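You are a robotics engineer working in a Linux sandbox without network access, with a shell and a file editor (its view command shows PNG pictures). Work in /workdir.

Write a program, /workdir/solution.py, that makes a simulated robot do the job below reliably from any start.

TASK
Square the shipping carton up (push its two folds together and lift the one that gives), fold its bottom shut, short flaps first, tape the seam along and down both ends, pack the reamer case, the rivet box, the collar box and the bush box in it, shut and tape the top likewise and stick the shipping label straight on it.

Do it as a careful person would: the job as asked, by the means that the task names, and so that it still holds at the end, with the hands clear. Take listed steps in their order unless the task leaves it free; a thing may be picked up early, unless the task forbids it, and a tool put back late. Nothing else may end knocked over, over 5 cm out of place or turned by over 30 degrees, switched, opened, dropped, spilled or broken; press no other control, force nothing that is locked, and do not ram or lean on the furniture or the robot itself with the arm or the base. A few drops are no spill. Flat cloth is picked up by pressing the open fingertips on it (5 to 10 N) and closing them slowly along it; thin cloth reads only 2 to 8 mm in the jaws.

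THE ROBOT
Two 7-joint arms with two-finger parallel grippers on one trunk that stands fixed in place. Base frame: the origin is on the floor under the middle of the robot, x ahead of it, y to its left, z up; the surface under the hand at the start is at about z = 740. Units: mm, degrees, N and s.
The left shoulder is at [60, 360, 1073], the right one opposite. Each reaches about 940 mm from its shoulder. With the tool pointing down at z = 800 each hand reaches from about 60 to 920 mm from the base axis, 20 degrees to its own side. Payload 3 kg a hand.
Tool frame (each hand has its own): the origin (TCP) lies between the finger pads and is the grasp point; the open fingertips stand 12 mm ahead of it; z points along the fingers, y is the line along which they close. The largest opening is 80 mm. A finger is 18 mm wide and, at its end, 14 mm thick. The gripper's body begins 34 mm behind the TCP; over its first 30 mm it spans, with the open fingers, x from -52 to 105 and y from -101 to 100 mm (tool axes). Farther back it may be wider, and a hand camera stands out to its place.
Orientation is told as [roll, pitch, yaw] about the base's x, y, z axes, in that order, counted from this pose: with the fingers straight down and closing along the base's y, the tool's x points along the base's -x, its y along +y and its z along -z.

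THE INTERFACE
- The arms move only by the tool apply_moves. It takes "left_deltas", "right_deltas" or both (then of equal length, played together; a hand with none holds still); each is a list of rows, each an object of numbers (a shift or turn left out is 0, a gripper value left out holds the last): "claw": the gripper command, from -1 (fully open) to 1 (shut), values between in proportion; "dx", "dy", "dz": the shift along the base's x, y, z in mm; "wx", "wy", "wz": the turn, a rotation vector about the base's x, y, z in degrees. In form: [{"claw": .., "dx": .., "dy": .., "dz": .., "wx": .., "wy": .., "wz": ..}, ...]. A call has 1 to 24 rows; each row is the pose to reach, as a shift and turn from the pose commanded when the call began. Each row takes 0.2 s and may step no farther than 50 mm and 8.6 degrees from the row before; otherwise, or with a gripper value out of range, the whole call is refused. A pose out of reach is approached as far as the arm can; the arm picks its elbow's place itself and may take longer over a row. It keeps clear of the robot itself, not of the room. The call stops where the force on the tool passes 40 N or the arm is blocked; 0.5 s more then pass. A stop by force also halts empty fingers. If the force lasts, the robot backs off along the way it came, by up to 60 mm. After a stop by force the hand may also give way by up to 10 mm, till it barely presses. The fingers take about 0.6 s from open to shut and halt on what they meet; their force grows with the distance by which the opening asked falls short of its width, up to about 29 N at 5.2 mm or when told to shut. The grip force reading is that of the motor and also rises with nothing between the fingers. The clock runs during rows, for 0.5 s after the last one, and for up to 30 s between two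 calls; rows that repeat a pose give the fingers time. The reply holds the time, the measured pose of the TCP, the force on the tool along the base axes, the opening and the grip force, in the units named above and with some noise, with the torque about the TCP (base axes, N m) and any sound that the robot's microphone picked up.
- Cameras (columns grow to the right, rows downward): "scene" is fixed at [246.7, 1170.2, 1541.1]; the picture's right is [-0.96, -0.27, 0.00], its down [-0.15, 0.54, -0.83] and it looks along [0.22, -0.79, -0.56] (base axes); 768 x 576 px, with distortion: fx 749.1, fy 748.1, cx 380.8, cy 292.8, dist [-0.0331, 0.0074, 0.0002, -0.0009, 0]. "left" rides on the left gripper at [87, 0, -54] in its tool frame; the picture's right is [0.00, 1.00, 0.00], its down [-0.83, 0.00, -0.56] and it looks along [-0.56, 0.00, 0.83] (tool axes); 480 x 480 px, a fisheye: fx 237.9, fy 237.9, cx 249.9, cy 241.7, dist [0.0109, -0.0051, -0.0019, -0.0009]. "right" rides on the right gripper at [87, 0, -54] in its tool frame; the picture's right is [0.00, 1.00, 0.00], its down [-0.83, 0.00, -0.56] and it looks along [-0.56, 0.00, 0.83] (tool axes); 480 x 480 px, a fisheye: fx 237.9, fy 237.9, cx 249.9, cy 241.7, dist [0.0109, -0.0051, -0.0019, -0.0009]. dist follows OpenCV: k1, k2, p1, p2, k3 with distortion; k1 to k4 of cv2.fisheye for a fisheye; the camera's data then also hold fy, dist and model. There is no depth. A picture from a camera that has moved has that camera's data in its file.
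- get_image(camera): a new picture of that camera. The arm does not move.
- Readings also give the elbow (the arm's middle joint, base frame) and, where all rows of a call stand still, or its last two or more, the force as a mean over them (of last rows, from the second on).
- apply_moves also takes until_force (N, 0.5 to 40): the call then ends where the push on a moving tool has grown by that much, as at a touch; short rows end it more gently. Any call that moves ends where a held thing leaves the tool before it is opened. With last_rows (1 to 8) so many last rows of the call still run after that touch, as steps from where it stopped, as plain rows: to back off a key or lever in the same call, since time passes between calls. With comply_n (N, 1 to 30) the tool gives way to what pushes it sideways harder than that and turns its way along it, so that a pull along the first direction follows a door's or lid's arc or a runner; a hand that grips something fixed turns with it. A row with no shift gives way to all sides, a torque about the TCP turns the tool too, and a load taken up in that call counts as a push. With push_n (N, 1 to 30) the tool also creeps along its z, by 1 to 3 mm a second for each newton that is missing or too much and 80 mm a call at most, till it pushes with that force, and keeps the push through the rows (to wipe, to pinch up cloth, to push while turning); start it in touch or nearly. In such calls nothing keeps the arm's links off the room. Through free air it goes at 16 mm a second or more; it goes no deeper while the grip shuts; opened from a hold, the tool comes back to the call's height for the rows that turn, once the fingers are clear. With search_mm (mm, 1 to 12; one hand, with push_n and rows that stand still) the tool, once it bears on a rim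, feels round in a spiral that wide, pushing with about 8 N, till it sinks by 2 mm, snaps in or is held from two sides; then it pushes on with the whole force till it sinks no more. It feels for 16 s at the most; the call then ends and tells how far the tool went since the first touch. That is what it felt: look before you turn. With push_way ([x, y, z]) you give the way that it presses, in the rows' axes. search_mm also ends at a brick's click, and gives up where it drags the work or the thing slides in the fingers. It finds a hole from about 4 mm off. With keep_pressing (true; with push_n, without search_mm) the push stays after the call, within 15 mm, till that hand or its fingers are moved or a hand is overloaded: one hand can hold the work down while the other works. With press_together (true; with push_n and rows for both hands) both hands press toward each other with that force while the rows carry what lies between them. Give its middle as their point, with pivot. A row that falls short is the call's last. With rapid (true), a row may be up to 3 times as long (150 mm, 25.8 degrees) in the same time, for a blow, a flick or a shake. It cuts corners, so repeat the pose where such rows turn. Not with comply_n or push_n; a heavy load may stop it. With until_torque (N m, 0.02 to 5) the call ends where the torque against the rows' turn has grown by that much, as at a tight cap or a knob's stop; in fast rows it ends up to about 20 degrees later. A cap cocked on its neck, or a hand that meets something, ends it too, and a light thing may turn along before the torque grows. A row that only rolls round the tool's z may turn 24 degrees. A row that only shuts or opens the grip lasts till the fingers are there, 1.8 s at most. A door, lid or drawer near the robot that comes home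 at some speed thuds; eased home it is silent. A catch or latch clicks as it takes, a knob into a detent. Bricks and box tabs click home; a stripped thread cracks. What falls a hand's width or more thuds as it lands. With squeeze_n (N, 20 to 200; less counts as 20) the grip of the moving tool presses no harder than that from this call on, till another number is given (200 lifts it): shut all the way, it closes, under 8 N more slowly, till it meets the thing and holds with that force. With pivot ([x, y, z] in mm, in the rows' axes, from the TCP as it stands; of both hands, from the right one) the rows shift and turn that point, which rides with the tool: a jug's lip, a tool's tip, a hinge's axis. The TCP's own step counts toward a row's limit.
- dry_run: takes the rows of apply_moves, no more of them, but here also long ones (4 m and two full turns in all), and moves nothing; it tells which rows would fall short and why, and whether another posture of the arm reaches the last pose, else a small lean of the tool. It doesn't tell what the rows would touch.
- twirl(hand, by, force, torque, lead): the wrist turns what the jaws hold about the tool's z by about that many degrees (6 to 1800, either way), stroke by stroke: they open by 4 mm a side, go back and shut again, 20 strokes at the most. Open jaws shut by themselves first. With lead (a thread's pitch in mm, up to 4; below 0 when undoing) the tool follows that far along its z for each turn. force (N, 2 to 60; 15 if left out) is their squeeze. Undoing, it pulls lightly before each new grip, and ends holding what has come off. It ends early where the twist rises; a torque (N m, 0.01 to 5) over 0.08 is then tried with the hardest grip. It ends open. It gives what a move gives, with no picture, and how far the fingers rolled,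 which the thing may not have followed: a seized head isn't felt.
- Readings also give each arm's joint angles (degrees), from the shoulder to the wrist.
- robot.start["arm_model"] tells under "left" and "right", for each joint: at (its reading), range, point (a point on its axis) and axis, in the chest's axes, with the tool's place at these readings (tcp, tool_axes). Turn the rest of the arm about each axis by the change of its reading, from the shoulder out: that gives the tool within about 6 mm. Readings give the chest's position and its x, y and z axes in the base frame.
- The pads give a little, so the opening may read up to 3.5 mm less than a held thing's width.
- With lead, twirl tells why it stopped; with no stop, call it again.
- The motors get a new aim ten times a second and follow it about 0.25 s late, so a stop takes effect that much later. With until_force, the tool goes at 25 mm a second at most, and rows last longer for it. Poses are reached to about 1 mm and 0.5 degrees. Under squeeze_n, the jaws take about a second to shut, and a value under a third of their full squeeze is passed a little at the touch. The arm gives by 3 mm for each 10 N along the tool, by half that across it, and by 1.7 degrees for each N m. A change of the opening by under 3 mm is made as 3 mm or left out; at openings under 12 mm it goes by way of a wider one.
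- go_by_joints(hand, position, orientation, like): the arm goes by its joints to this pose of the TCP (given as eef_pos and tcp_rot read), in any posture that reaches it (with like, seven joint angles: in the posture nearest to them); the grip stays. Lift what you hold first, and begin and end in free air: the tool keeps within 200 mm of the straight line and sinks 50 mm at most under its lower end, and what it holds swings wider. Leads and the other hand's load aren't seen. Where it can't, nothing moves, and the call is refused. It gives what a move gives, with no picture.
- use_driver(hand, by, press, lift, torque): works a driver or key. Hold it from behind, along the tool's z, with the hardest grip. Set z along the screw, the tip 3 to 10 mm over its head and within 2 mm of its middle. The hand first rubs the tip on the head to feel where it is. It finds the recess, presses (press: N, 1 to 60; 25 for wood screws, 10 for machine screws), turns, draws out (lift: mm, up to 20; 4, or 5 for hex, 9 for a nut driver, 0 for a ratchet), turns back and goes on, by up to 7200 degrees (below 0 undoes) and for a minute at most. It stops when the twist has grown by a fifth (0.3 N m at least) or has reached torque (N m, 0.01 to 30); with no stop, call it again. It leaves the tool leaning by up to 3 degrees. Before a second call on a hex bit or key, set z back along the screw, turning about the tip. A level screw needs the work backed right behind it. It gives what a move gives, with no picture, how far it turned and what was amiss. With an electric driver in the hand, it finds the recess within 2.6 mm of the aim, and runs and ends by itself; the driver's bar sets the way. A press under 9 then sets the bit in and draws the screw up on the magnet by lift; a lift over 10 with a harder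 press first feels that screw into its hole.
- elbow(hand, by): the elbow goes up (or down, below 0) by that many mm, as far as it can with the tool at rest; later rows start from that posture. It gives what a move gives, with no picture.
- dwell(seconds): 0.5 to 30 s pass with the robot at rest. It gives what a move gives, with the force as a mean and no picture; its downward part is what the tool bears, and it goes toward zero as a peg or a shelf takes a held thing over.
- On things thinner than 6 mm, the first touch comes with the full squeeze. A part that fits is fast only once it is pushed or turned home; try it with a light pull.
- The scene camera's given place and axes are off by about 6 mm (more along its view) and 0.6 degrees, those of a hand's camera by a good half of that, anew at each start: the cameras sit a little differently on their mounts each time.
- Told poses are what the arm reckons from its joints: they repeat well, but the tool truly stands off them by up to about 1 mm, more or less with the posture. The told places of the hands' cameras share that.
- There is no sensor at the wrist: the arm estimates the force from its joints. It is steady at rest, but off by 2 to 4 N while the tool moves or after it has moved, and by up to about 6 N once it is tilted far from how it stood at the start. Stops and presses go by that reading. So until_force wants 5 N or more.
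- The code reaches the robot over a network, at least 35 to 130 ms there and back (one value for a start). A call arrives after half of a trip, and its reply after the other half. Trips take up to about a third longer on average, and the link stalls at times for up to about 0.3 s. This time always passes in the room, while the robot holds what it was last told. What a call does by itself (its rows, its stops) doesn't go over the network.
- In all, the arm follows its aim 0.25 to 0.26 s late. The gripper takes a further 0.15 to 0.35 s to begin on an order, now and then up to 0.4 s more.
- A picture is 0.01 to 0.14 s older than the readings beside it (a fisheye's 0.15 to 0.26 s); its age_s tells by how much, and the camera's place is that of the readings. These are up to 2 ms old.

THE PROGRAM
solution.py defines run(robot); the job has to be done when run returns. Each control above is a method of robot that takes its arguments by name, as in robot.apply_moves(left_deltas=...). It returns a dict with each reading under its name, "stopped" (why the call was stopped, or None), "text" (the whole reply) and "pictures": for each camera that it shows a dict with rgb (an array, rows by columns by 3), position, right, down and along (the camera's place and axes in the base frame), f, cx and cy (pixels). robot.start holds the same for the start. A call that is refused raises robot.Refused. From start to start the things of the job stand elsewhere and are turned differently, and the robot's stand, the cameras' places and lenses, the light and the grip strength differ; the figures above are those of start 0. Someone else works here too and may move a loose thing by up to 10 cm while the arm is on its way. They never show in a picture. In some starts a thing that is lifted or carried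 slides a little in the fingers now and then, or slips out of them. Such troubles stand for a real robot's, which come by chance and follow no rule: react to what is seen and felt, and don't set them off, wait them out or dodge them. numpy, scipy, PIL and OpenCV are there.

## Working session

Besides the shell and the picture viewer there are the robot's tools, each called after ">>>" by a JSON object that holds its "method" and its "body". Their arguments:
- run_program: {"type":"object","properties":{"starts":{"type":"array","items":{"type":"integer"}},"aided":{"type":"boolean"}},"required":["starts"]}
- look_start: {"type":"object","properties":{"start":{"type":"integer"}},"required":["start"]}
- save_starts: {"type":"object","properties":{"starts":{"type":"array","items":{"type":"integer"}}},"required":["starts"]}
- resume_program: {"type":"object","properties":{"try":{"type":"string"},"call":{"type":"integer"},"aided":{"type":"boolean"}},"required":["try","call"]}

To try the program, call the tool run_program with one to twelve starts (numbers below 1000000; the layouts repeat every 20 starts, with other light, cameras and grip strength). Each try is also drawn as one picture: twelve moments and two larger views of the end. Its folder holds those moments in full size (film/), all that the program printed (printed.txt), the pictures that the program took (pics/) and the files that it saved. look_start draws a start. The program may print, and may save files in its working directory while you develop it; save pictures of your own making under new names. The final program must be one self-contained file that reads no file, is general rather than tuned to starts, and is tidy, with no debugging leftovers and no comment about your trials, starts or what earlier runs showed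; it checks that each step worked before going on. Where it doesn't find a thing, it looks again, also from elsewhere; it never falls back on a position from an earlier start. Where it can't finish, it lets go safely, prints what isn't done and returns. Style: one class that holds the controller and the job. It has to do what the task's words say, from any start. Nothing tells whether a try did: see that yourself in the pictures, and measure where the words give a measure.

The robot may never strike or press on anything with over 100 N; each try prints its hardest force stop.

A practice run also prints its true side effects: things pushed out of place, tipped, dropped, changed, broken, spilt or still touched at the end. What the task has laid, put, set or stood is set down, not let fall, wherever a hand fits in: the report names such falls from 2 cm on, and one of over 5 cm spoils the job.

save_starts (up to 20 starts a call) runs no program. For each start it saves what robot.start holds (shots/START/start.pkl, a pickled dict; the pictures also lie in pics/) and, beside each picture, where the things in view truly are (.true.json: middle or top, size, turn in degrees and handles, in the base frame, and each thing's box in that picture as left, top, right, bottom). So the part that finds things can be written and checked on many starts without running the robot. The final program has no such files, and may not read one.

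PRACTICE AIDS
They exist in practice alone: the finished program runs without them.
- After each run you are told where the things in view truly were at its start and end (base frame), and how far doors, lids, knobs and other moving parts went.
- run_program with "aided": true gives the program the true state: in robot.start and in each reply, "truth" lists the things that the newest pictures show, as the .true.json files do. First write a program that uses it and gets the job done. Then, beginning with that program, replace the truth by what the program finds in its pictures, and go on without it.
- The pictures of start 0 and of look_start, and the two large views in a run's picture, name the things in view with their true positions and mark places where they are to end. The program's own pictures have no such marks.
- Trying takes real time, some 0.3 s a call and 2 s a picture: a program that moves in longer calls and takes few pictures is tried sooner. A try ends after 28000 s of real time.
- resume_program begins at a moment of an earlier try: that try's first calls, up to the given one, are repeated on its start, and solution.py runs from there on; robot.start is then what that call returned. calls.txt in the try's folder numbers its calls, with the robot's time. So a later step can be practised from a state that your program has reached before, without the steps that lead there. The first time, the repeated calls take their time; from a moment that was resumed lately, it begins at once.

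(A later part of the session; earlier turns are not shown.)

>>> {"method": "run_program", "body": {"starts": [45,47,49,51,52,56,59], "aided": true}}

```text
start 45: the program ran to its end; ended at 1393 s after 667 calls; force stops 0; side effects: none; picture: runs/075_start45/film.png
truly, at the start (base frame, mm): shipping carton middle [549.0, -183.0, 742.0], turned -81.0 degrees; reamer case middle [434.0, 62.0, 752.0], turned 56.0 degrees; shipping carton inside top [505.0, -189.0, 818.0], turned -81.0 degrees; rivet box middle [572.0, -14.0, 758.0], turned 167.0 degrees; collar box middle [620.0, 143.0, 758.0], turned 136.0 degrees; bush box middle [455.0, 328.0, 757.0], turned 78.0 degrees; shipping label middle [818.0, -415.0, 815.0], turned -89.0 degrees; shipping carton back bottom flap middle [484.0, -344.0, 751.0], turned to 0.0 degrees (shut 90.0, open 0.0); shipping carton front bottom flap middle [462.0, -196.0, 742.0], turned to 0.0 degrees (shut 90.0, open 0.0); shipping carton left bottom flap middle [461.0, -166.0, 748.0], turned to 0.0 degrees (shut 90.0, open 0.0); shipping carton back wall middle [572.0, -331.0, 751.0], turned to 178.0 degrees (shut 90.0, open 0.0); shipping carton left wall middle [545.0, -153.0, 748.0], turned to 2.0 degrees (shut 90.0, open 0.0); shipping carton back top flap middle [660.0, -317.0, 751.0], turned to 0.0 degrees (shut 90.0, open 0.0); shipping carton front top flap middle [637.0, -169.0, 742.0], turned to 0.0 degrees (shut 90.0, open 0.0); shipping carton left top flap middle [629.0, -140.0, 748.0], turned to 0.0 degrees (shut 90.0, open 0.0); red tape gun middle [576.0, -500.0, 769.0], turned -15.0 degrees
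truly, at the end (base frame, mm): shipping carton middle [423.0, 78.0, 866.0], turned -179.0 degrees; reamer case middle [758.0, 370.0, 752.0], turned -180.0 degrees; shipping carton inside top [425.0, 1.0, 911.0], turned -179.0 degrees; rivet box middle [608.0, 291.0, 758.0], turned 171.0 degrees; collar box middle [607.0, 369.0, 758.0], turned 180.0 degrees; bush box middle [455.0, 328.0, 757.0], turned 78.0 degrees; shipping label middle [818.0, -415.0, 815.0], turned -89.0 degrees; red tape gun middle [581.0, -311.0, 769.0], turned 60.0 degrees; shipping carton back wall middle [422.0, -76.0, 866.0], turned to 91.7 degrees (shut 90.0, open 0.0); shipping carton front bottom flap middle [424.0, 40.0, 917.0], turned to 90.0 degrees (shut 90.0, open 0.0); shipping carton back bottom flap middle [421.0, -37.0, 917.0], turned to 89.5 degrees (shut 90.0, open 0.0); shipping carton left bottom flap middle [491.0, 4.0, 913.0], turned to 89.7 degrees (shut 90.0, open 0.0); green tray middle [492.0, 553.0, 757.0], turned -90.0 degrees; shipping carton front top flap middle [423.0, 78.0, 778.0], turned to 0.4 degrees (shut 90.0, open 0.0); shipping carton right bottom flap middle [354.0, -1.0, 913.0], turned to 89.7 degrees (shut 90.0, open 0.0); shipping carton left wall middle [529.0, 4.0, 866.0], turned to 88.3 degrees (shut 90.0, open 0.0)
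truly, parts that move: shipping carton back bottom flap turns from 90 (shut) to 0 (open) degrees: 0 at the start, -89.7 to 90 on the way, 89.5 at the end; shipping carton front bottom flap turns from 90 (shut) to 0 (open) degrees: 0 at the start, -89.5 to 90.3 on the way, 90 at the end; shipping carton left bottom flap turns from 90 (shut) to 0 (open) degrees: 0 at the start, 0 to 102.9 on the way, 89.7 at the end; shipping carton back wall turns from 90 (shut) to 0 (open) degrees: 178 at the start, 45.2 to 178 on the way, 91.7 at the end; shipping carton left wall turns from 90 (shut) to 0 (open) degrees: 2 at the start, 2 to 134.8 on the way, 88.3 at the end; shipping carton back top flap turns from 90 (shut) to 0 (open) degrees: 0 at the start, 0 to 5.6 on the way, 0.5 at the end; shipping carton front top flap turns from 90 (shut) to 0 (open) degrees: 0 at the start, -0.6 to 7 on the way, 0.4 at the end; shipping carton left top flap turns from 90 (shut) to 0 (open) degrees: 0 at the start, 0 to 0.2 on the way, 0.1 at the end
Trouble: the tape does not run along the seam and down both ends
Trouble: the tape does not run along the seam and down both ends
Trouble: the tape does not run along the seam and down both ends
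Trouble: the tape does not run along the seam and down both ends
Trouble: the tape does not run along the seam and down both ends
Trouble: the tape does not run along the seam and down both ends
Not done: tape the bottom; turn the carton over; pack the bush box; pack the collar box; pack the reamer case; pack the rivet box; shut the top; tape the top; stick the label on

start 47: the program ran to its end; ended at 819 s after 372 calls; force stops 0; side effects: none; picture: runs/075_start47/film.png
truly, at the start (base frame, mm): shipping carton middle [502.0, -80.0, 742.0], turned -90.0 degrees; reamer case middle [702.0, -23.0, 752.0], turned 146.0 degrees; shipping carton inside top [457.0, -80.0, 818.0], turned -90.0 degrees; rivet box middle [405.0, 109.0, 758.0], turned -73.0 degrees; collar box middle [447.0, 309.0, 758.0], turned 67.0 degrees; bush box middle [603.0, 248.0, 757.0], turned -77.0 degrees; shipping label middle [727.0, -435.0, 815.0], turned -90.0 degrees; shipping carton back wall middle [502.0, -230.0, 751.0], turned to 178.0 degrees (shut 90.0, open 0.0); shipping carton back top flap middle [591.0, -230.0, 751.0], turned to 0.0 degrees (shut 90.0, open 0.0); shipping carton right wall middle [502.0, -260.0, 744.0], turned to 2.0 degrees (shut 90.0, open 0.0); shipping carton right top flap middle [587.0, -260.0, 744.0], turned to -0.0 degrees (shut 90.0, open 0.0); shipping carton back bottom flap middle [413.0, -230.0, 751.0], turned to 0.0 degrees (shut 90.0, open 0.0); shipping carton right bottom flap middle [417.0, -260.0, 744.0], turned to -0.0 degrees (shut 90.0, open 0.0); shipping carton left wall middle [502.0, -50.0, 748.0], turned to 2.0 degrees (shut 90.0, open 0.0); shipping carton front top flap middle [591.0, -80.0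, 742.0], turned to 0.0 degrees (shut 90.0, open 0.0); shipping carton left top flap middle [587.0, -50.0, 748.0], turned to 0.0 degrees (shut 90.0, open 0.0)
truly, at the end (base frame, mm): shipping carton middle [560.0, 80.0, 792.0], turned 0.0 degrees; shipping label middle [560.0, 39.0, 845.0], turned -90.0 degrees; red tape gun middle [512.0, -522.0, 769.0], turned 2.0 degrees; shipping carton front top flap middle [559.0, 42.0, 843.0], turned to 90.2 degrees (shut 90.0, open 0.0); green tray middle [442.0, 553.0, 757.0], turned -90.0 degrees; shipping carton back top flap middle [563.0, -35.0, 843.0], turned to 90.1 degrees (shut 90.0, open 0.0); shipping carton back wall middle [563.0, -73.0, 792.0], turned to 91.4 degrees (shut 90.0, open 0.0); shipping carton left top flap middle [492.0, 5.0, 839.0], turned to 89.9 degrees (shut 90.0, open 0.0); label feeder middle [753.0, -435.0, 777.0], turned -90.0 degrees; red tray middle [647.0, 550.0, 757.0], turned -90.0 degrees; shipping carton right top flap middle [630.0, 3.0, 839.0], turned to 89.9 degrees (shut 90.0, open 0.0); shipping carton left wall middle [454.0, 4.0, 792.0], turned to 88.6 degrees (shut 90.0, open 0.0); shipping carton back bottom flap middle [563.0, -35.0, 742.0], turned to 90.0 degrees (shut 90.0, open 0.0)
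truly, parts that move: shipping carton back wall turns from 90 (shut) to 0 (open) degrees: 178 at the start, 45.5 to 178 on the way, 91.4 at the end; shipping carton back top flap turns from 90 (shut) to 0 (open) degrees: 0 at the start, -88.3 to 90.3 on the way, 90.1 at the end; shipping carton right wall turns from 90 (shut) to 0 (open) degrees: 2 at the start, 2 to 134.5 on the way, 88.6 at the end; shipping carton right top flap turns from 90 (shut) to 0 (open) degrees: -0 at the start, -0 to 96.7 on the way, 89.9 at the end; shipping carton back bottom flap turns from 90 (shut) to 0 (open) degrees: 0 at the start, -90 to 90.3 on the way, 90 at the end; shipping carton right bottom flap turns from 90 (shut) to 0 (open) degrees: -0 at the start, -0 to 103.6 on the way, 89.7 at the end; shipping carton left wall turns from 90 (shut) to 0 (open) degrees: 2 at the start, 2 to 134.5 on the way, 88.6 at the end; shipping carton front top flap turns from 90 (shut) to 0 (open) degrees: 0 at the start, -89.4 to 90.3 on the way, 90.2 at the end
Trouble: stopped in row 3 (left hand): the held thing left the tool
The carton is packed, taped and labelled.

start 49: the program ran to its end; ended at 1066 s after 530 calls; force stops 1, the hardest at 40 N; side effects: none; picture: runs/075_start49/film.png
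truly, at the start (base frame, mm): shipping carton middle [475.0, -37.0, 742.0], turned -83.0 degrees; reamer case middle [626.0, 129.0, 752.0], turned -179.0 degrees; shipping carton inside top [431.0, -42.0, 818.0], turned -83.0 degrees; rivet box middle [529.0, 349.0, 758.0], turned 178.0 degrees; collar box middle [534.0, 244.0, 758.0], turned -62.0 degrees; bush box middle [415.0, 234.0, 757.0], turned 104.0 degrees; shipping label middle [795.0, -364.0, 815.0], turned -70.0 degrees; shipping carton back top flap middle [581.0, -175.0, 751.0], turned to 0.0 degrees (shut 90.0, open 0.0); shipping carton back wall middle [493.0, -186.0, 751.0], turned to 178.0 degrees (shut 90.0, open 0.0); label feeder middle [819.0, -355.0, 777.0], turned -70.0 degrees; shipping carton front top flap middle [563.0, -26.0, 742.0], turned to 0.0 degrees (shut 90.0, open 0.0); shipping carton left top flap middle [556.0, 3.0, 748.0], turned to 0.0 degrees (shut 90.0, open 0.0); leaflet middle [886.0, 28.0, 873.0], turned -92.0 degrees; shipping carton left wall middle [472.0, -7.0, 748.0], turned to 2.0 degrees (shut 90.0, open 0.0); shipping carton back bottom flap middle [405.0, -196.0, 751.0], turned to 0.0 degrees (shut 90.0, open 0.0); shipping carton left bottom flap middle [387.0, -17.0, 748.0], turned to 0.0 degrees (shut 90.0, open 0.0)
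truly, at the end (base frame, mm): shipping carton middle [554.0, 77.0, 792.0], turned 0.0 degrees; shipping label middle [550.0, 38.0, 846.0], turned -90.0 degrees; red tape gun middle [511.0, -462.0, 769.0], turned -19.0 degrees; shipping carton front top flap middle [554.0, 39.0, 843.0], turned to 90.2 degrees (shut 90.0, open 0.0); shipping carton back top flap middle [558.0, -38.0, 843.0], turned to 90.1 degrees (shut 90.0, open 0.0); shipping carton back wall middle [558.0, -77.0, 792.0], turned to 91.9 degrees (shut 90.0, open 0.0); shipping carton left top flap middle [487.0, 2.0, 839.0], turned to 89.9 degrees (shut 90.0, open 0.0); shipping carton right top flap middle [625.0, -1.0, 839.0], turned to 89.9 degrees (shut 90.0, open 0.0); shipping carton left wall middle [449.0, 1.0, 792.0], turned to 88.1 degrees (shut 90.0, open 0.0); red tray middle [647.0, 600.0, 757.0], turned -90.0 degrees; label feeder middle [819.0, -355.0, 777.0], turned -70.0 degrees
truly, parts that move: shipping carton back top flap turns from 90 (shut) to 0 (open) degrees: 0 at the start, -89.5 to 90.3 on the way, 90.1 at the end; shipping carton back wall turns from 90 (shut) to 0 (open) degrees: 178 at the start, 45 to 178 on the way, 91.9 at the end; shipping carton front top flap turns from 90 (shut) to 0 (open) degrees: 0 at the start, -88.2 to 90.3 on the way, 90.2 at the end; shipping carton left top flap turns from 90 (shut) to 0 (open) degrees: 0 at the start, -0.8 to 101.2 on the way, 89.9 at the end; shipping carton left wall turns from 90 (shut) to 0 (open) degrees: 2 at the start, 2 to 135 on the way, 88.1 at the end; shipping carton back bottom flap turns from 90 (shut) to 0 (open) degrees: 0 at the start, -89.8 to 90.3 on the way, 90 at the end; shipping carton left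 bottom flap turns from 90 (shut) to 0 (open) degrees: 0 at the start, 0 to 102.1 on the way, 89.7 at the end; shipping carton front bottom flap turns from 90 (shut) to 0 (open) degrees: 0 at the start, -89.6 to 90.3 on the way, 90 at the end
Trouble: stopped in row 19 (left hand): the force on the tool passed its limit at 40 N (the readings are from after the stop)
Trouble: the flat carton cannot be found
Trouble: the flat carton could not be slid to the working spot
The carton is packed, taped and labelled.

start 51: the program ran to its end; ended at 786 s after 354 calls; force stops 1, the hardest at 40 N; side effects: none; picture: runs/075_start51/film.png
truly, at the start (base frame, mm): shipping carton middle [616.0, -34.0, 742.0], turned -63.0 degrees; reamer case middle [616.0, 282.0, 752.0], turned -1.0 degrees; shipping carton inside top [577.0, -54.0, 818.0], turned -63.0 degrees; rivet box middle [434.0, 351.0, 758.0], turned -25.0 degrees; collar box middle [737.0, 242.0, 758.0], turned 79.0 degrees; bush box middle [646.0, 155.0, 757.0], turned -19.0 degrees; shipping label middle [801.0, -379.0, 815.0], turned -80.0 degrees; shipping carton back bottom flap middle [606.0, -207.0, 751.0], turned to 0.0 degrees (shut 90.0, open 0.0); shipping carton back wall middle [685.0, -167.0, 751.0], turned to 178.0 degrees (shut 90.0, open 0.0); label feeder middle [827.0, -375.0, 777.0], turned -80.0 degrees; shipping carton back top flap middle [764.0, -126.0, 751.0], turned to -0.0 degrees (shut 90.0, open 0.0); shipping carton front bottom flap middle [537.0, -74.0, 742.0], turned to 0.0 degrees (shut 90.0, open 0.0); red tape gun middle [554.0, -508.0, 769.0], turned -13.0 degrees; shipping carton left bottom flap middle [527.0, -46.0, 748.0], turned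 to 0.0 degrees (shut 90.0, open 0.0); shipping carton left wall middle [603.0, -7.0, 748.0], turned to 2.0 degrees (shut 90.0, open 0.0); shipping carton front top flap middle [695.0, 7.0, 742.0], turned to 0.0 degrees (shut 90.0, open 0.0)
truly, at the end (base frame, mm): shipping carton middle [560.0, 78.0, 792.0], turned -1.0 degrees; shipping label middle [556.0, 38.0, 845.0], turned -90.0 degrees; red tape gun middle [554.0, -508.0, 769.0], turned -11.0 degrees; shipping carton front top flap middle [560.0, 40.0, 843.0], turned to 90.2 degrees (shut 90.0, open 0.0); shipping carton back top flap middle [562.0, -37.0, 843.0], turned to 90.1 degrees (shut 90.0, open 0.0); shipping carton back wall middle [561.0, -75.0, 792.0], turned to 91.4 degrees (shut 90.0, open 0.0); shipping carton left top flap middle [492.0, 4.0, 839.0], turned to 89.9 degrees (shut 90.0, open 0.0); green tray middle [492.0, 603.0, 757.0], turned -90.0 degrees; shipping carton left wall middle [454.0, 3.0, 792.0], turned to 88.6 degrees (shut 90.0, open 0.0); shipping carton right top flap middle [629.0, -1.0, 839.0], turned to 89.9 degrees (shut 90.0, open 0.0)
truly, parts that move: shipping carton back bottom flap turns from 90 (shut) to 0 (open) degrees: 0 at the start, -89.8 to 90.3 on the way, 90 at the end; shipping carton back wall turns from 90 (shut) to 0 (open) degrees: 178 at the start, 45 to 178 on the way, 91.4 at the end; shipping carton back top flap turns from 90 (shut) to 0 (open) degrees: -0 at the start, -89.1 to 90.3 on the way, 90.1 at the end; shipping carton front bottom flap turns from 90 (shut) to 0 (open) degrees: 0 at the start, -89.3 to 90.3 on the way, 90 at the end; shipping carton left bottom flap turns from 90 (shut) to 0 (open) degrees: 0 at the start, 0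 to 102.5 on the way, 89.7 at the end; shipping carton left wall turns from 90 (shut) to 0 (open) degrees: 2 at the start, 2 to 135 on the way, 88.6 at the end; shipping carton front top flap turns from 90 (shut) to 0 (open) degrees: 0 at the start, -88.8 to 90.3 on the way, 90.2 at the end; shipping carton left top flap turns from 90 (shut) to 0 (open) degrees: 0 at the start, -0.7 to 100.3 on the way, 89.9 at the end
Trouble: stopped in row 1 (right hand): the force on the tool passed its limit at 40 N (the readings are from after the stop)
The carton is packed, taped and labelled.

start 52: the program ran to its end; ended at 1243 s after 644 calls; force stops 0; side effects: none; picture: runs/075_start52/film.png
truly, at the start (base frame, mm): shipping carton middle [587.0, -151.0, 742.0], turned -110.0 degrees; reamer case middle [460.0, 307.0, 752.0], turned 17.0 degrees; shipping carton inside top [545.0, -136.0, 818.0], turned -110.0 degrees; rivet box middle [497.0, 197.0, 758.0], turned -6.0 degrees; collar box middle [673.0, 75.0, 758.0], turned 141.0 degrees; bush box middle [352.0, -13.0, 757.0], turned 5.0 degrees; shipping label middle [737.0, -414.0, 815.0], turned -69.0 degrees; shipping carton back bottom flap middle [453.0, -262.0, 751.0], turned to 0.0 degrees (shut 90.0, open 0.0); shipping carton back wall middle [536.0, -292.0, 751.0], turned to 178.0 degrees (shut 90.0, open 0.0); shipping carton back top flap middle [620.0, -322.0, 751.0], turned to 0.0 degrees (shut 90.0, open 0.0); shipping carton front bottom flap middle [503.0, -121.0, 742.0], turned to 0.0 degrees (shut 90.0, open 0.0); red tape gun middle [505.0, -504.0, 769.0], turned -1.0 degrees; shipping carton left bottom flap middle [517.0, -94.0, 748.0], turned to 0.0 degrees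 (shut 90.0, open 0.0); shipping carton left wall middle [597.0, -122.0, 748.0], turned to 2.0 degrees (shut 90.0, open 0.0); shipping carton front top flap middle [670.0, -180.0, 742.0], turned to 0.0 degrees (shut 90.0, open 0.0); shipping carton left top flap middle [677.0, -151.0, 748.0], turned to 0.0 degrees (shut 90.0, open 0.0)
truly, at the end (base frame, mm): shipping carton middle [470.0, 82.0, 866.0], turned -174.0 degrees; reamer case middle [460.0, 307.0, 752.0], turned 17.0 degrees; shipping carton inside top [477.0, 5.0, 911.0], turned -174.0 degrees; rivet box middle [618.0, 355.0, 758.0], turned 0.0 degrees; collar box middle [738.0, 355.0, 758.0], turned -180.0 degrees; bush box middle [336.0, -14.0, 757.0], turned 2.0 degrees; shipping label middle [737.0, -414.0, 815.0], turned -69.0 degrees; red tape gun middle [531.0, -313.0, 769.0], turned 60.0 degrees; shipping carton front bottom flap middle [473.0, 44.0, 917.0], turned to 90.3 degrees (shut 90.0, open 0.0); shipping carton back wall middle [478.0, -72.0, 866.0], turned to 92.6 degrees (shut 90.0, open 0.0); shipping carton back bottom flap middle [474.0, -34.0, 917.0], turned to 90.3 degrees (shut 90.0, open 0.0); shipping carton left bottom flap middle [542.0, 13.0, 913.0], turned to 90.0 degrees (shut 90.0, open 0.0); shipping carton right bottom flap middle [405.0, -3.0, 913.0], turned to 90.0 degrees (shut 90.0, open 0.0); green tray middle [442.0, 553.0, 757.0], turned -90.0 degrees; shipping carton front top flap middle [470.0, 81.0, 778.0], turned to 0.5 degrees (shut 90.0, open 0.0); shipping carton back top flap middle [478.0, -72.0, 778.0], turned to 0.4 degrees (shut 90.0, open 0.0)
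truly, parts that move: shipping carton back bottom flap turns from 90 (shut) to 0 (open) degrees: 0 at the start, -89.1 to 90.3 on the way, 90.3 at the end; shipping carton back wall turns from 90 (shut) to 0 (open) degrees: 178 at the start, 45.2 to 178 on the way, 92.6 at the end; shipping carton back top flap turns from 90 (shut) to 0 (open) degrees: 0 at the start, -0.7 to 2.3 on the way, 0.4 at the end; shipping carton front bottom flap turns from 90 (shut) to 0 (open) degrees: 0 at the start, -89.3 to 90.3 on the way, 90.3 at the end; shipping carton left bottom flap turns from 90 (shut) to 0 (open) degrees: 0 at the start, 0 to 100 on the way, 90 at the end; shipping carton left wall turns from 90 (shut) to 0 (open) degrees: 2 at the start, 2 to 134.8 on the way, 87.4 at the end; shipping carton front top flap turns from 90 (shut) to 0 (open) degrees: 0 at the start, -0.3 to 1.8 on the way, 0.5 at the end; shipping carton left top flap turns from 90 (shut) to 0 (open) degrees: 0 at the start, 0 to 0 on the way, 0 at the end
Trouble: the tape does not run along the seam and down both ends
Trouble: the tape does not run along the seam and down both ends
Trouble: the tape does not run along the seam and down both ends
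Trouble: the tape does not run along the seam and down both ends
Trouble: the tape does not run along the seam and down both ends
Trouble: the tape does not run along the seam and down both ends
Not done: tape the bottom; turn the carton over; pack the bush box; pack the collar box; pack the reamer case; pack the rivet box; shut the top; tape the top; stick the label on

start 56: the program ran to its end; ended at 759 s after 331 calls; force stops 0; side effects: none; picture: runs/075_start56/film.png
truly, at the start (base frame, mm): shipping carton middle [502.0, -30.0, 742.0], turned -90.0 degrees; reamer case middle [722.0, -3.0, 752.0], turned -104.0 degrees; shipping carton inside top [457.0, -30.0, 818.0], turned -90.0 degrees; rivet box middle [564.0, 312.0, 758.0], turned -18.0 degrees; collar box middle [654.0, 226.0, 758.0], turned -5.0 degrees; bush box middle [416.0, 327.0, 757.0], turned -97.0 degrees; shipping label middle [727.0, -385.0, 815.0], turned -90.0 degrees; shipping carton back wall middle [502.0, -180.0, 751.0], turned to 178.0 degrees (shut 90.0, open 0.0); shipping carton back bottom flap middle [413.0, -180.0, 751.0], turned to 0.0 degrees (shut 90.0, open 0.0); shipping carton back top flap middle [591.0, -180.0, 751.0], turned to 0.0 degrees (shut 90.0, open 0.0); shipping carton front bottom flap middle [413.0, -30.0, 742.0], turned to 0.0 degrees (shut 90.0, open 0.0); shipping carton left wall middle [502.0, 0.0, 748.0], turned to 2.0 degrees (shut 90.0, open 0.0); shipping carton front top flap middle [591.0, -30.0, 742.0], turned to 0.0 degrees (shut 90.0, open 0.0); red tape gun middle [511.0, -475.0, 769.0], turned 0.0 degrees; shipping carton left bottom flap middle [417.0, 0.0, 748.0], turned to 0.0 degrees (shut 90.0,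 open 0.0); shipping carton left top flap middle [587.0, 0.0, 748.0], turned to 0.0 degrees (shut 90.0, open 0.0)
truly, at the end (base frame, mm): shipping carton middle [559.0, 77.0, 792.0], turned -2.0 degrees; shipping label middle [561.0, 38.0, 845.0], turned -91.0 degrees; red tape gun middle [512.0, -475.0, 769.0], turned 1.0 degrees; shipping carton front top flap middle [558.0, 39.0, 843.0], turned to 90.2 degrees (shut 90.0, open 0.0); shipping carton back top flap middle [562.0, -38.0, 843.0], turned to 90.1 degrees (shut 90.0, open 0.0); shipping carton back wall middle [561.0, -76.0, 792.0], turned to 92.5 degrees (shut 90.0, open 0.0); label feeder middle [753.0, -385.0, 777.0], turned -90.0 degrees; shipping carton left top flap middle [492.0, 4.0, 839.0], turned to 89.9 degrees (shut 90.0, open 0.0); green tray middle [442.0, 603.0, 757.0], turned -90.0 degrees; shipping carton right top flap middle [629.0, -3.0, 839.0], turned to 89.9 degrees (shut 90.0, open 0.0); shipping carton left wall middle [453.0, 3.0, 792.0], turned to 87.5 degrees (shut 90.0, open 0.0); red tray middle [647.0, 600.0, 757.0], turned -90.0 degrees; shipping carton front bottom flap middle [558.0, 39.0, 742.0], turned to 90.0 degrees (shut 90.0, open 0.0)
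truly, parts that move: shipping carton back wall turns from 90 (shut) to 0 (open) degrees: 178 at the start, 45.1 to 178 on the way, 92.5 at the end; shipping carton back bottom flap turns from 90 (shut) to 0 (open) degrees: 0 at the start, -90.3 to 90.3 on the way, 90 at the end; shipping carton back top flap turns from 90 (shut) to 0 (open) degrees: 0 at the start, -88.2 to 90.3 on the way, 90.1 at the end; shipping carton front bottom flap turns from 90 (shut) to 0 (open) degrees: 0 at the start, -89.2 to 90.3 on the way, 90 at the end; shipping carton left wall turns from 90 (shut) to 0 (open) degrees: 2 at the start, 2 to 134.9 on the way, 87.5 at the end; shipping carton front top flap turns from 90 (shut) to 0 (open) degrees: 0 at the start, -87.6 to 90.3 on the way, 90.2 at the end; shipping carton left bottom flap turns from 90 (shut) to 0 (open) degrees: 0 at the start, 0 to 101.1 on the way, 89.7 at the end; shipping carton left top flap turns from 90 (shut) to 0 (open) degrees: 0 at the start, -0.6 to 98.9 on the way, 89.9 at the end
The carton is packed, taped and labelled.

start 59: the program ran to its end; ended at 808 s after 384 calls; force stops 1, the hardest at 40 N; side effects: none; picture: runs/075_start59/film.png
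truly, at the start (base frame, mm): shipping carton middle [424.0, 18.0, 742.0], turned -74.0 degrees; reamer case middle [582.0, 239.0, 752.0], turned -124.0 degrees; shipping carton inside top [381.0, 6.0, 818.0], turned -74.0 degrees; rivet box middle [332.0, 197.0, 758.0], turned -38.0 degrees; collar box middle [526.0, 371.0, 758.0], turned -50.0 degrees; bush box middle [339.0, 395.0, 757.0], turned 139.0 degrees; shipping label middle [698.0, -368.0, 815.0], turned -98.0 degrees; shipping carton back top flap middle [550.0, -102.0, 751.0], turned to 0.0 degrees (shut 90.0, open 0.0); shipping carton back wall middle [464.0, -126.0, 751.0], turned to 178.0 degrees (shut 90.0, open 0.0); shipping carton back bottom flap middle [379.0, -150.0, 751.0], turned to 0.0 degrees (shut 90.0, open 0.0); shipping carton front top flap middle [509.0, 42.0, 742.0], turned to 0.0 degrees (shut 90.0, open 0.0); shipping carton left top flap middle [498.0, 70.0, 748.0], turned to 0.0 degrees (shut 90.0, open 0.0); shipping carton left wall middle [416.0, 47.0, 748.0], turned to 2.0 degrees (shut 90.0, open 0.0); shipping carton front bottom flap middle [338.0, -6.0, 742.0], turned to 0.0 degrees (shut 90.0, open 0.0); shipping carton left bottom flap middle [334.0, 24.0, 748.0], turned to 0.0 degrees (shut 90.0, open 0.0); leaflet middle [800.0, 27.0, 873.0], turned -98.0 degrees
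truly, at the end (base frame, mm): shipping carton middle [513.0, 124.0, 792.0], turned -2.0 degrees; shipping label middle [510.0, 85.0, 845.0], turned -92.0 degrees; red tape gun middle [444.0, -399.0, 769.0], turned -3.0 degrees; shipping carton front top flap middle [512.0, 86.0, 843.0], turned to 90.2 degrees (shut 90.0, open 0.0); shipping carton back top flap middle [515.0, 9.0, 843.0], turned to 90.1 degrees (shut 90.0, open 0.0); shipping carton back wall middle [513.0, -29.0, 792.0], turned to 92.5 degrees (shut 90.0, open 0.0); label feeder middle [724.0, -372.0, 777.0], turned -98.0 degrees; shipping carton left top flap middle [445.0, 51.0, 839.0], turned to 89.9 degrees (shut 90.0, open 0.0); shipping carton right top flap middle [582.0, 43.0, 839.0], turned to 89.9 degrees (shut 90.0, open 0.0); green tray middle [392.0, 653.0, 757.0], turned -90.0 degrees; red tray middle [597.0, 650.0, 757.0], turned -90.0 degrees; shipping carton left wall middle [406.0, 51.0, 792.0], turned to 87.5 degrees (shut 90.0, open 0.0)
truly, parts that move: shipping carton back top flap turns from 90 (shut) to 0 (open) degrees: 0 at the start, -88.8 to 90.3 on the way, 90.1 at the end; shipping carton back wall turns from 90 (shut) to 0 (open) degrees: 178 at the start, 45.6 to 178 on the way, 92.5 at the end; shipping carton back bottom flap turns from 90 (shut) to 0 (open) degrees: 0 at the start, -90.9 to 90.3 on the way, 90 at the end; shipping carton front top flap turns from 90 (shut) to 0 (open) degrees: 0 at the start, -89.4 to 90.3 on the way, 90.2 at the end; shipping carton left top flap turns from 90 (shut) to 0 (open) degrees: 0 at the start, -1.5 to 101.8 on the way, 89.9 at the end; shipping carton left wall turns from 90 (shut) to 0 (open) degrees: 2 at the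 start, 2 to 134.4 on the way, 87.5 at the end; shipping carton front bottom flap turns from 90 (shut) to 0 (open) degrees: 0 at the start, -91.1 to 90.3 on the way, 90 at the end; shipping carton left bottom flap turns from 90 (shut) to 0 (open) degrees: 0 at the start, 0 to 102.3 on the way, 89.7 at the end
Trouble: the fingers missed the bush box
Trouble: stopped in row 2 (right hand): the force on the tool passed its limit at 40 N (the readings are from after the stop)
The carton is packed, taped and labelled.
```

```bash
cd /workdir; for r in 075_start45 075_start52; do echo == $r; ./lg $r 130 | awk '/STEP tape/{c++} c==1' | grep -v "run_tape L\|stand_by\|go_by\|grasp_gun\|find_carton\|PIC" | sed -n '4,32p'; done
```

```text
== 075_start45
#131 t=299.6 tape R [551 -148 954] [90 80 -1] F[3 0 -4] o22g20 
 DROOP 6.3 true 6.4
#133 t=301.0 feel_roller R [550 -148 946] [58 78 -33] F[2 0 -5] o22g20 
#134 t=303.3 feel_roller R [550 -148 941] [58 78 -33] F[3 0 -4] o22g20 stopped in row 8 (right hand): the force on the tool change
#135 t=304.4 feel_roller L [480 340 1060] [0 0 -50] F[-2 0 0] o80 R [550 -148 941] [58 78 -33] F[3 0 -4] o22g20 
#139 t=313.9 run_tape R [697 11 1062] [44 81 -47] F[2 0 -5] o22g20 
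 DROOP 6.3 true 6.0
#141 t=317.7 run_tape R [670 10 1062] [-54 79 -145] F[8 0 -5] o30g20 heard: rip
#142 t=320.5 run_tape R [670 10 1102] [-55 78 -146] F[8 0 -6] o30g20 heard: rip
#143 t=323.9 run_tape R [664 11 1119] [53 79 -39] F[6 0 -3] o23g20 
#144 t=326.2 run_tape R [615 11 1118] [62 77 -30] F[7 1 -3] o26g21 heard: rip
#147 t=337.5 run_tape R [392 15 1091] [83 49 -10] F[2 0 2] o24g20 heard: rip
#148 t=339.1 run_tape R [346 15 1085] [83 47 -10] F[4 0 1] o24g20 heard: rip
#149 t=344.5 run_tape R [262 17 1016] [88 18 -8] F[2 0 1] o23g20 heard: rip, rip
#150 t=347.0 run_tape R [250 17 977] [89 10 -7] F[3 0 1] o24g20 
#151 t=349.0 run_tape R [258 17 977] [89 10 -7] F[2 0 -1] o24g20 heard: rip
#152 t=352.0 run_tape R [259 16 933] [89 9 -7] F[3 1 1] o29g20 
#153 t=353.9 run_tape R [299 16 1003] [86 34 -9] F[2 1 1] o31g20 heard: rip
#154 t=355.3 run_tape R [322 16 1022] [84 42 -9] F[3 0 4] o33g20 heard: rip
#155 t=356.5 run_tape R [344 15 1034] [83 49 -11] F[6 0 0] o34g19 
#156 t=357.7 run_tape R [365 14 1043] [80 56 -13] F[9 1 -2] o35g20 heard: rip
#157 t=360.2 run_tape R [352 15 1160] [76 65 -16] F[2 0 -6] o22g21 heard: rip
#160 t=364.6 return_gun R [544 -148 986] [89 80 -2] F[2 0 -6] o22g20 
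#161 t=370.1 return_gun R [558 -358 863] [32 15 30] F[0 1 0] o22g20 
#162 t=373.1 return_gun R [560 -382 783] [0 0 60] F[0 0 -1] o22g20 
#164 t=374.9 release_gun R [560 -382 769] [0 0 60] F[1 -2 2] o22g20 
#165 t=376.5 release_gun R [560 -382 768] [0 0 60] F[0 0 0] o56 
#166 t=377.9 release_gun R [560 -382 919] [0 0 60] F[1 1 1] o56 
 CARTON [632. -105.1] yaw 21.1 moved 143 flaps [92 92 92 84] shear -1 fit 0.18; [437.2 54. ] yaw -9.1 moved 121 flaps [72 68 80 82
== 075_start52
#125 t=272.8 tape R [573 -161 954] [90 80 3] F[1 -2 -5] o22g22 
 DROOP 6.3 true 6.6
#127 t=274.0 feel_roller R [573 -162 946] [58 78 -30] F[0 -2 -3] o22g22 
#128 t=276.5 feel_roller R [573 -162 940] [58 78 -30] F[1 -2 -2] o22g22 stopped in row 9 (right hand): the force on the tool chang
#129 t=277.5 feel_roller L [480 340 1060] [0 0 -50] F[1 -1 0] o80 R [573 -162 940] [58 78 -30] F[1 -2 -2] o22g22 
#133 t=286.9 run_tape R [712 4 1060] [44 81 -44] F[2 -4 -4] o22g22 
 DROOP 6.3 true 6.5
#135 t=290.2 run_tape R [684 1 1061] [-45 81 -132] F[5 -2 -4] o28g22 heard: rip
#136 t=293.0 run_tape R [684 2 1101] [-46 80 -133] F[6 -3 -4] o28g22 heard: rip, rip
#137 t=296.1 run_tape R [680 2 1117] [54 79 -35] F[2 -2 -3] o22g21 heard: rip
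#138 t=298.3 run_tape R [630 0 1117] [62 77 -26] F[5 -2 0] o26g22 
#141 t=309.5 run_tape R [409 -8 1089] [82 50 -8] F[-1 -3 1] o25g22 
#142 t=311.1 run_tape R [362 -9 1083] [83 48 -7] F[2 -2 -2] o25g22 
#143 t=316.4 run_tape R [279 -12 1016] [88 19 -5] F[1 -4 1] o23g22 heard: rip
#144 t=318.8 run_tape R [266 -13 976] [89 10 -4] F[1 -3 2] o24g22 
#145 t=320.7 run_tape R [275 -14 976] [89 10 -4] F[2 -3 0] o24g21 heard: rip
#146 t=323.6 run_tape R [275 -13 932] [89 9 -4] F[-1 -2 1] o28g22 
#147 t=325.2 run_tape R [314 -11 1002] [86 34 -5] F[1 -3 1] o32g22 heard: rip
#148 t=326.5 run_tape R [338 -10 1022] [84 42 -6] F[1 0 5] o33g22 
#149 t=327.7 run_tape R [358 -10 1034] [83 49 -7] F[1 -2 6] o34g22 heard: rip
#150 t=328.8 run_tape R [379 -9 1045] [81 55 -9] F[1 -2 8] o36g22 
#151 t=331.2 run_tape R [368 -10 1159] [76 64 -13] F[2 -2 -5] o22g22 heard: snap, rip
#154 t=335.5 return_gun R [567 -161 987] [88 80 0] F[0 -3 -6] o22g22 
#155 t=340.9 return_gun R [516 -360 864] [32 15 30] F[-1 -1 -2] o22g22 
#156 t=343.9 return_gun R [510 -383 783] [0 -1 60] F[0 -3 -1] o22g22 
#158 t=345.5 release_gun R [510 -383 768] [0 0 60] F[0 -3 -1] o22g22 
#159 t=347.0 release_gun R [510 -383 768] [0 0 60] F[0 -2 0] o56 
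#160 t=348.6 release_gun R [509 -384 918] [0 0 60] F[1 -3 0] o56 
 CARTON [485.4 2.7] yaw 7.3 moved 80 flaps [90 90 86 82] shear 3 fit 0.34; err [-2.1 -0.8] Bb=90 Bt=1 fbf=90 lbf=90 ltf=0 lw=87 rb
```

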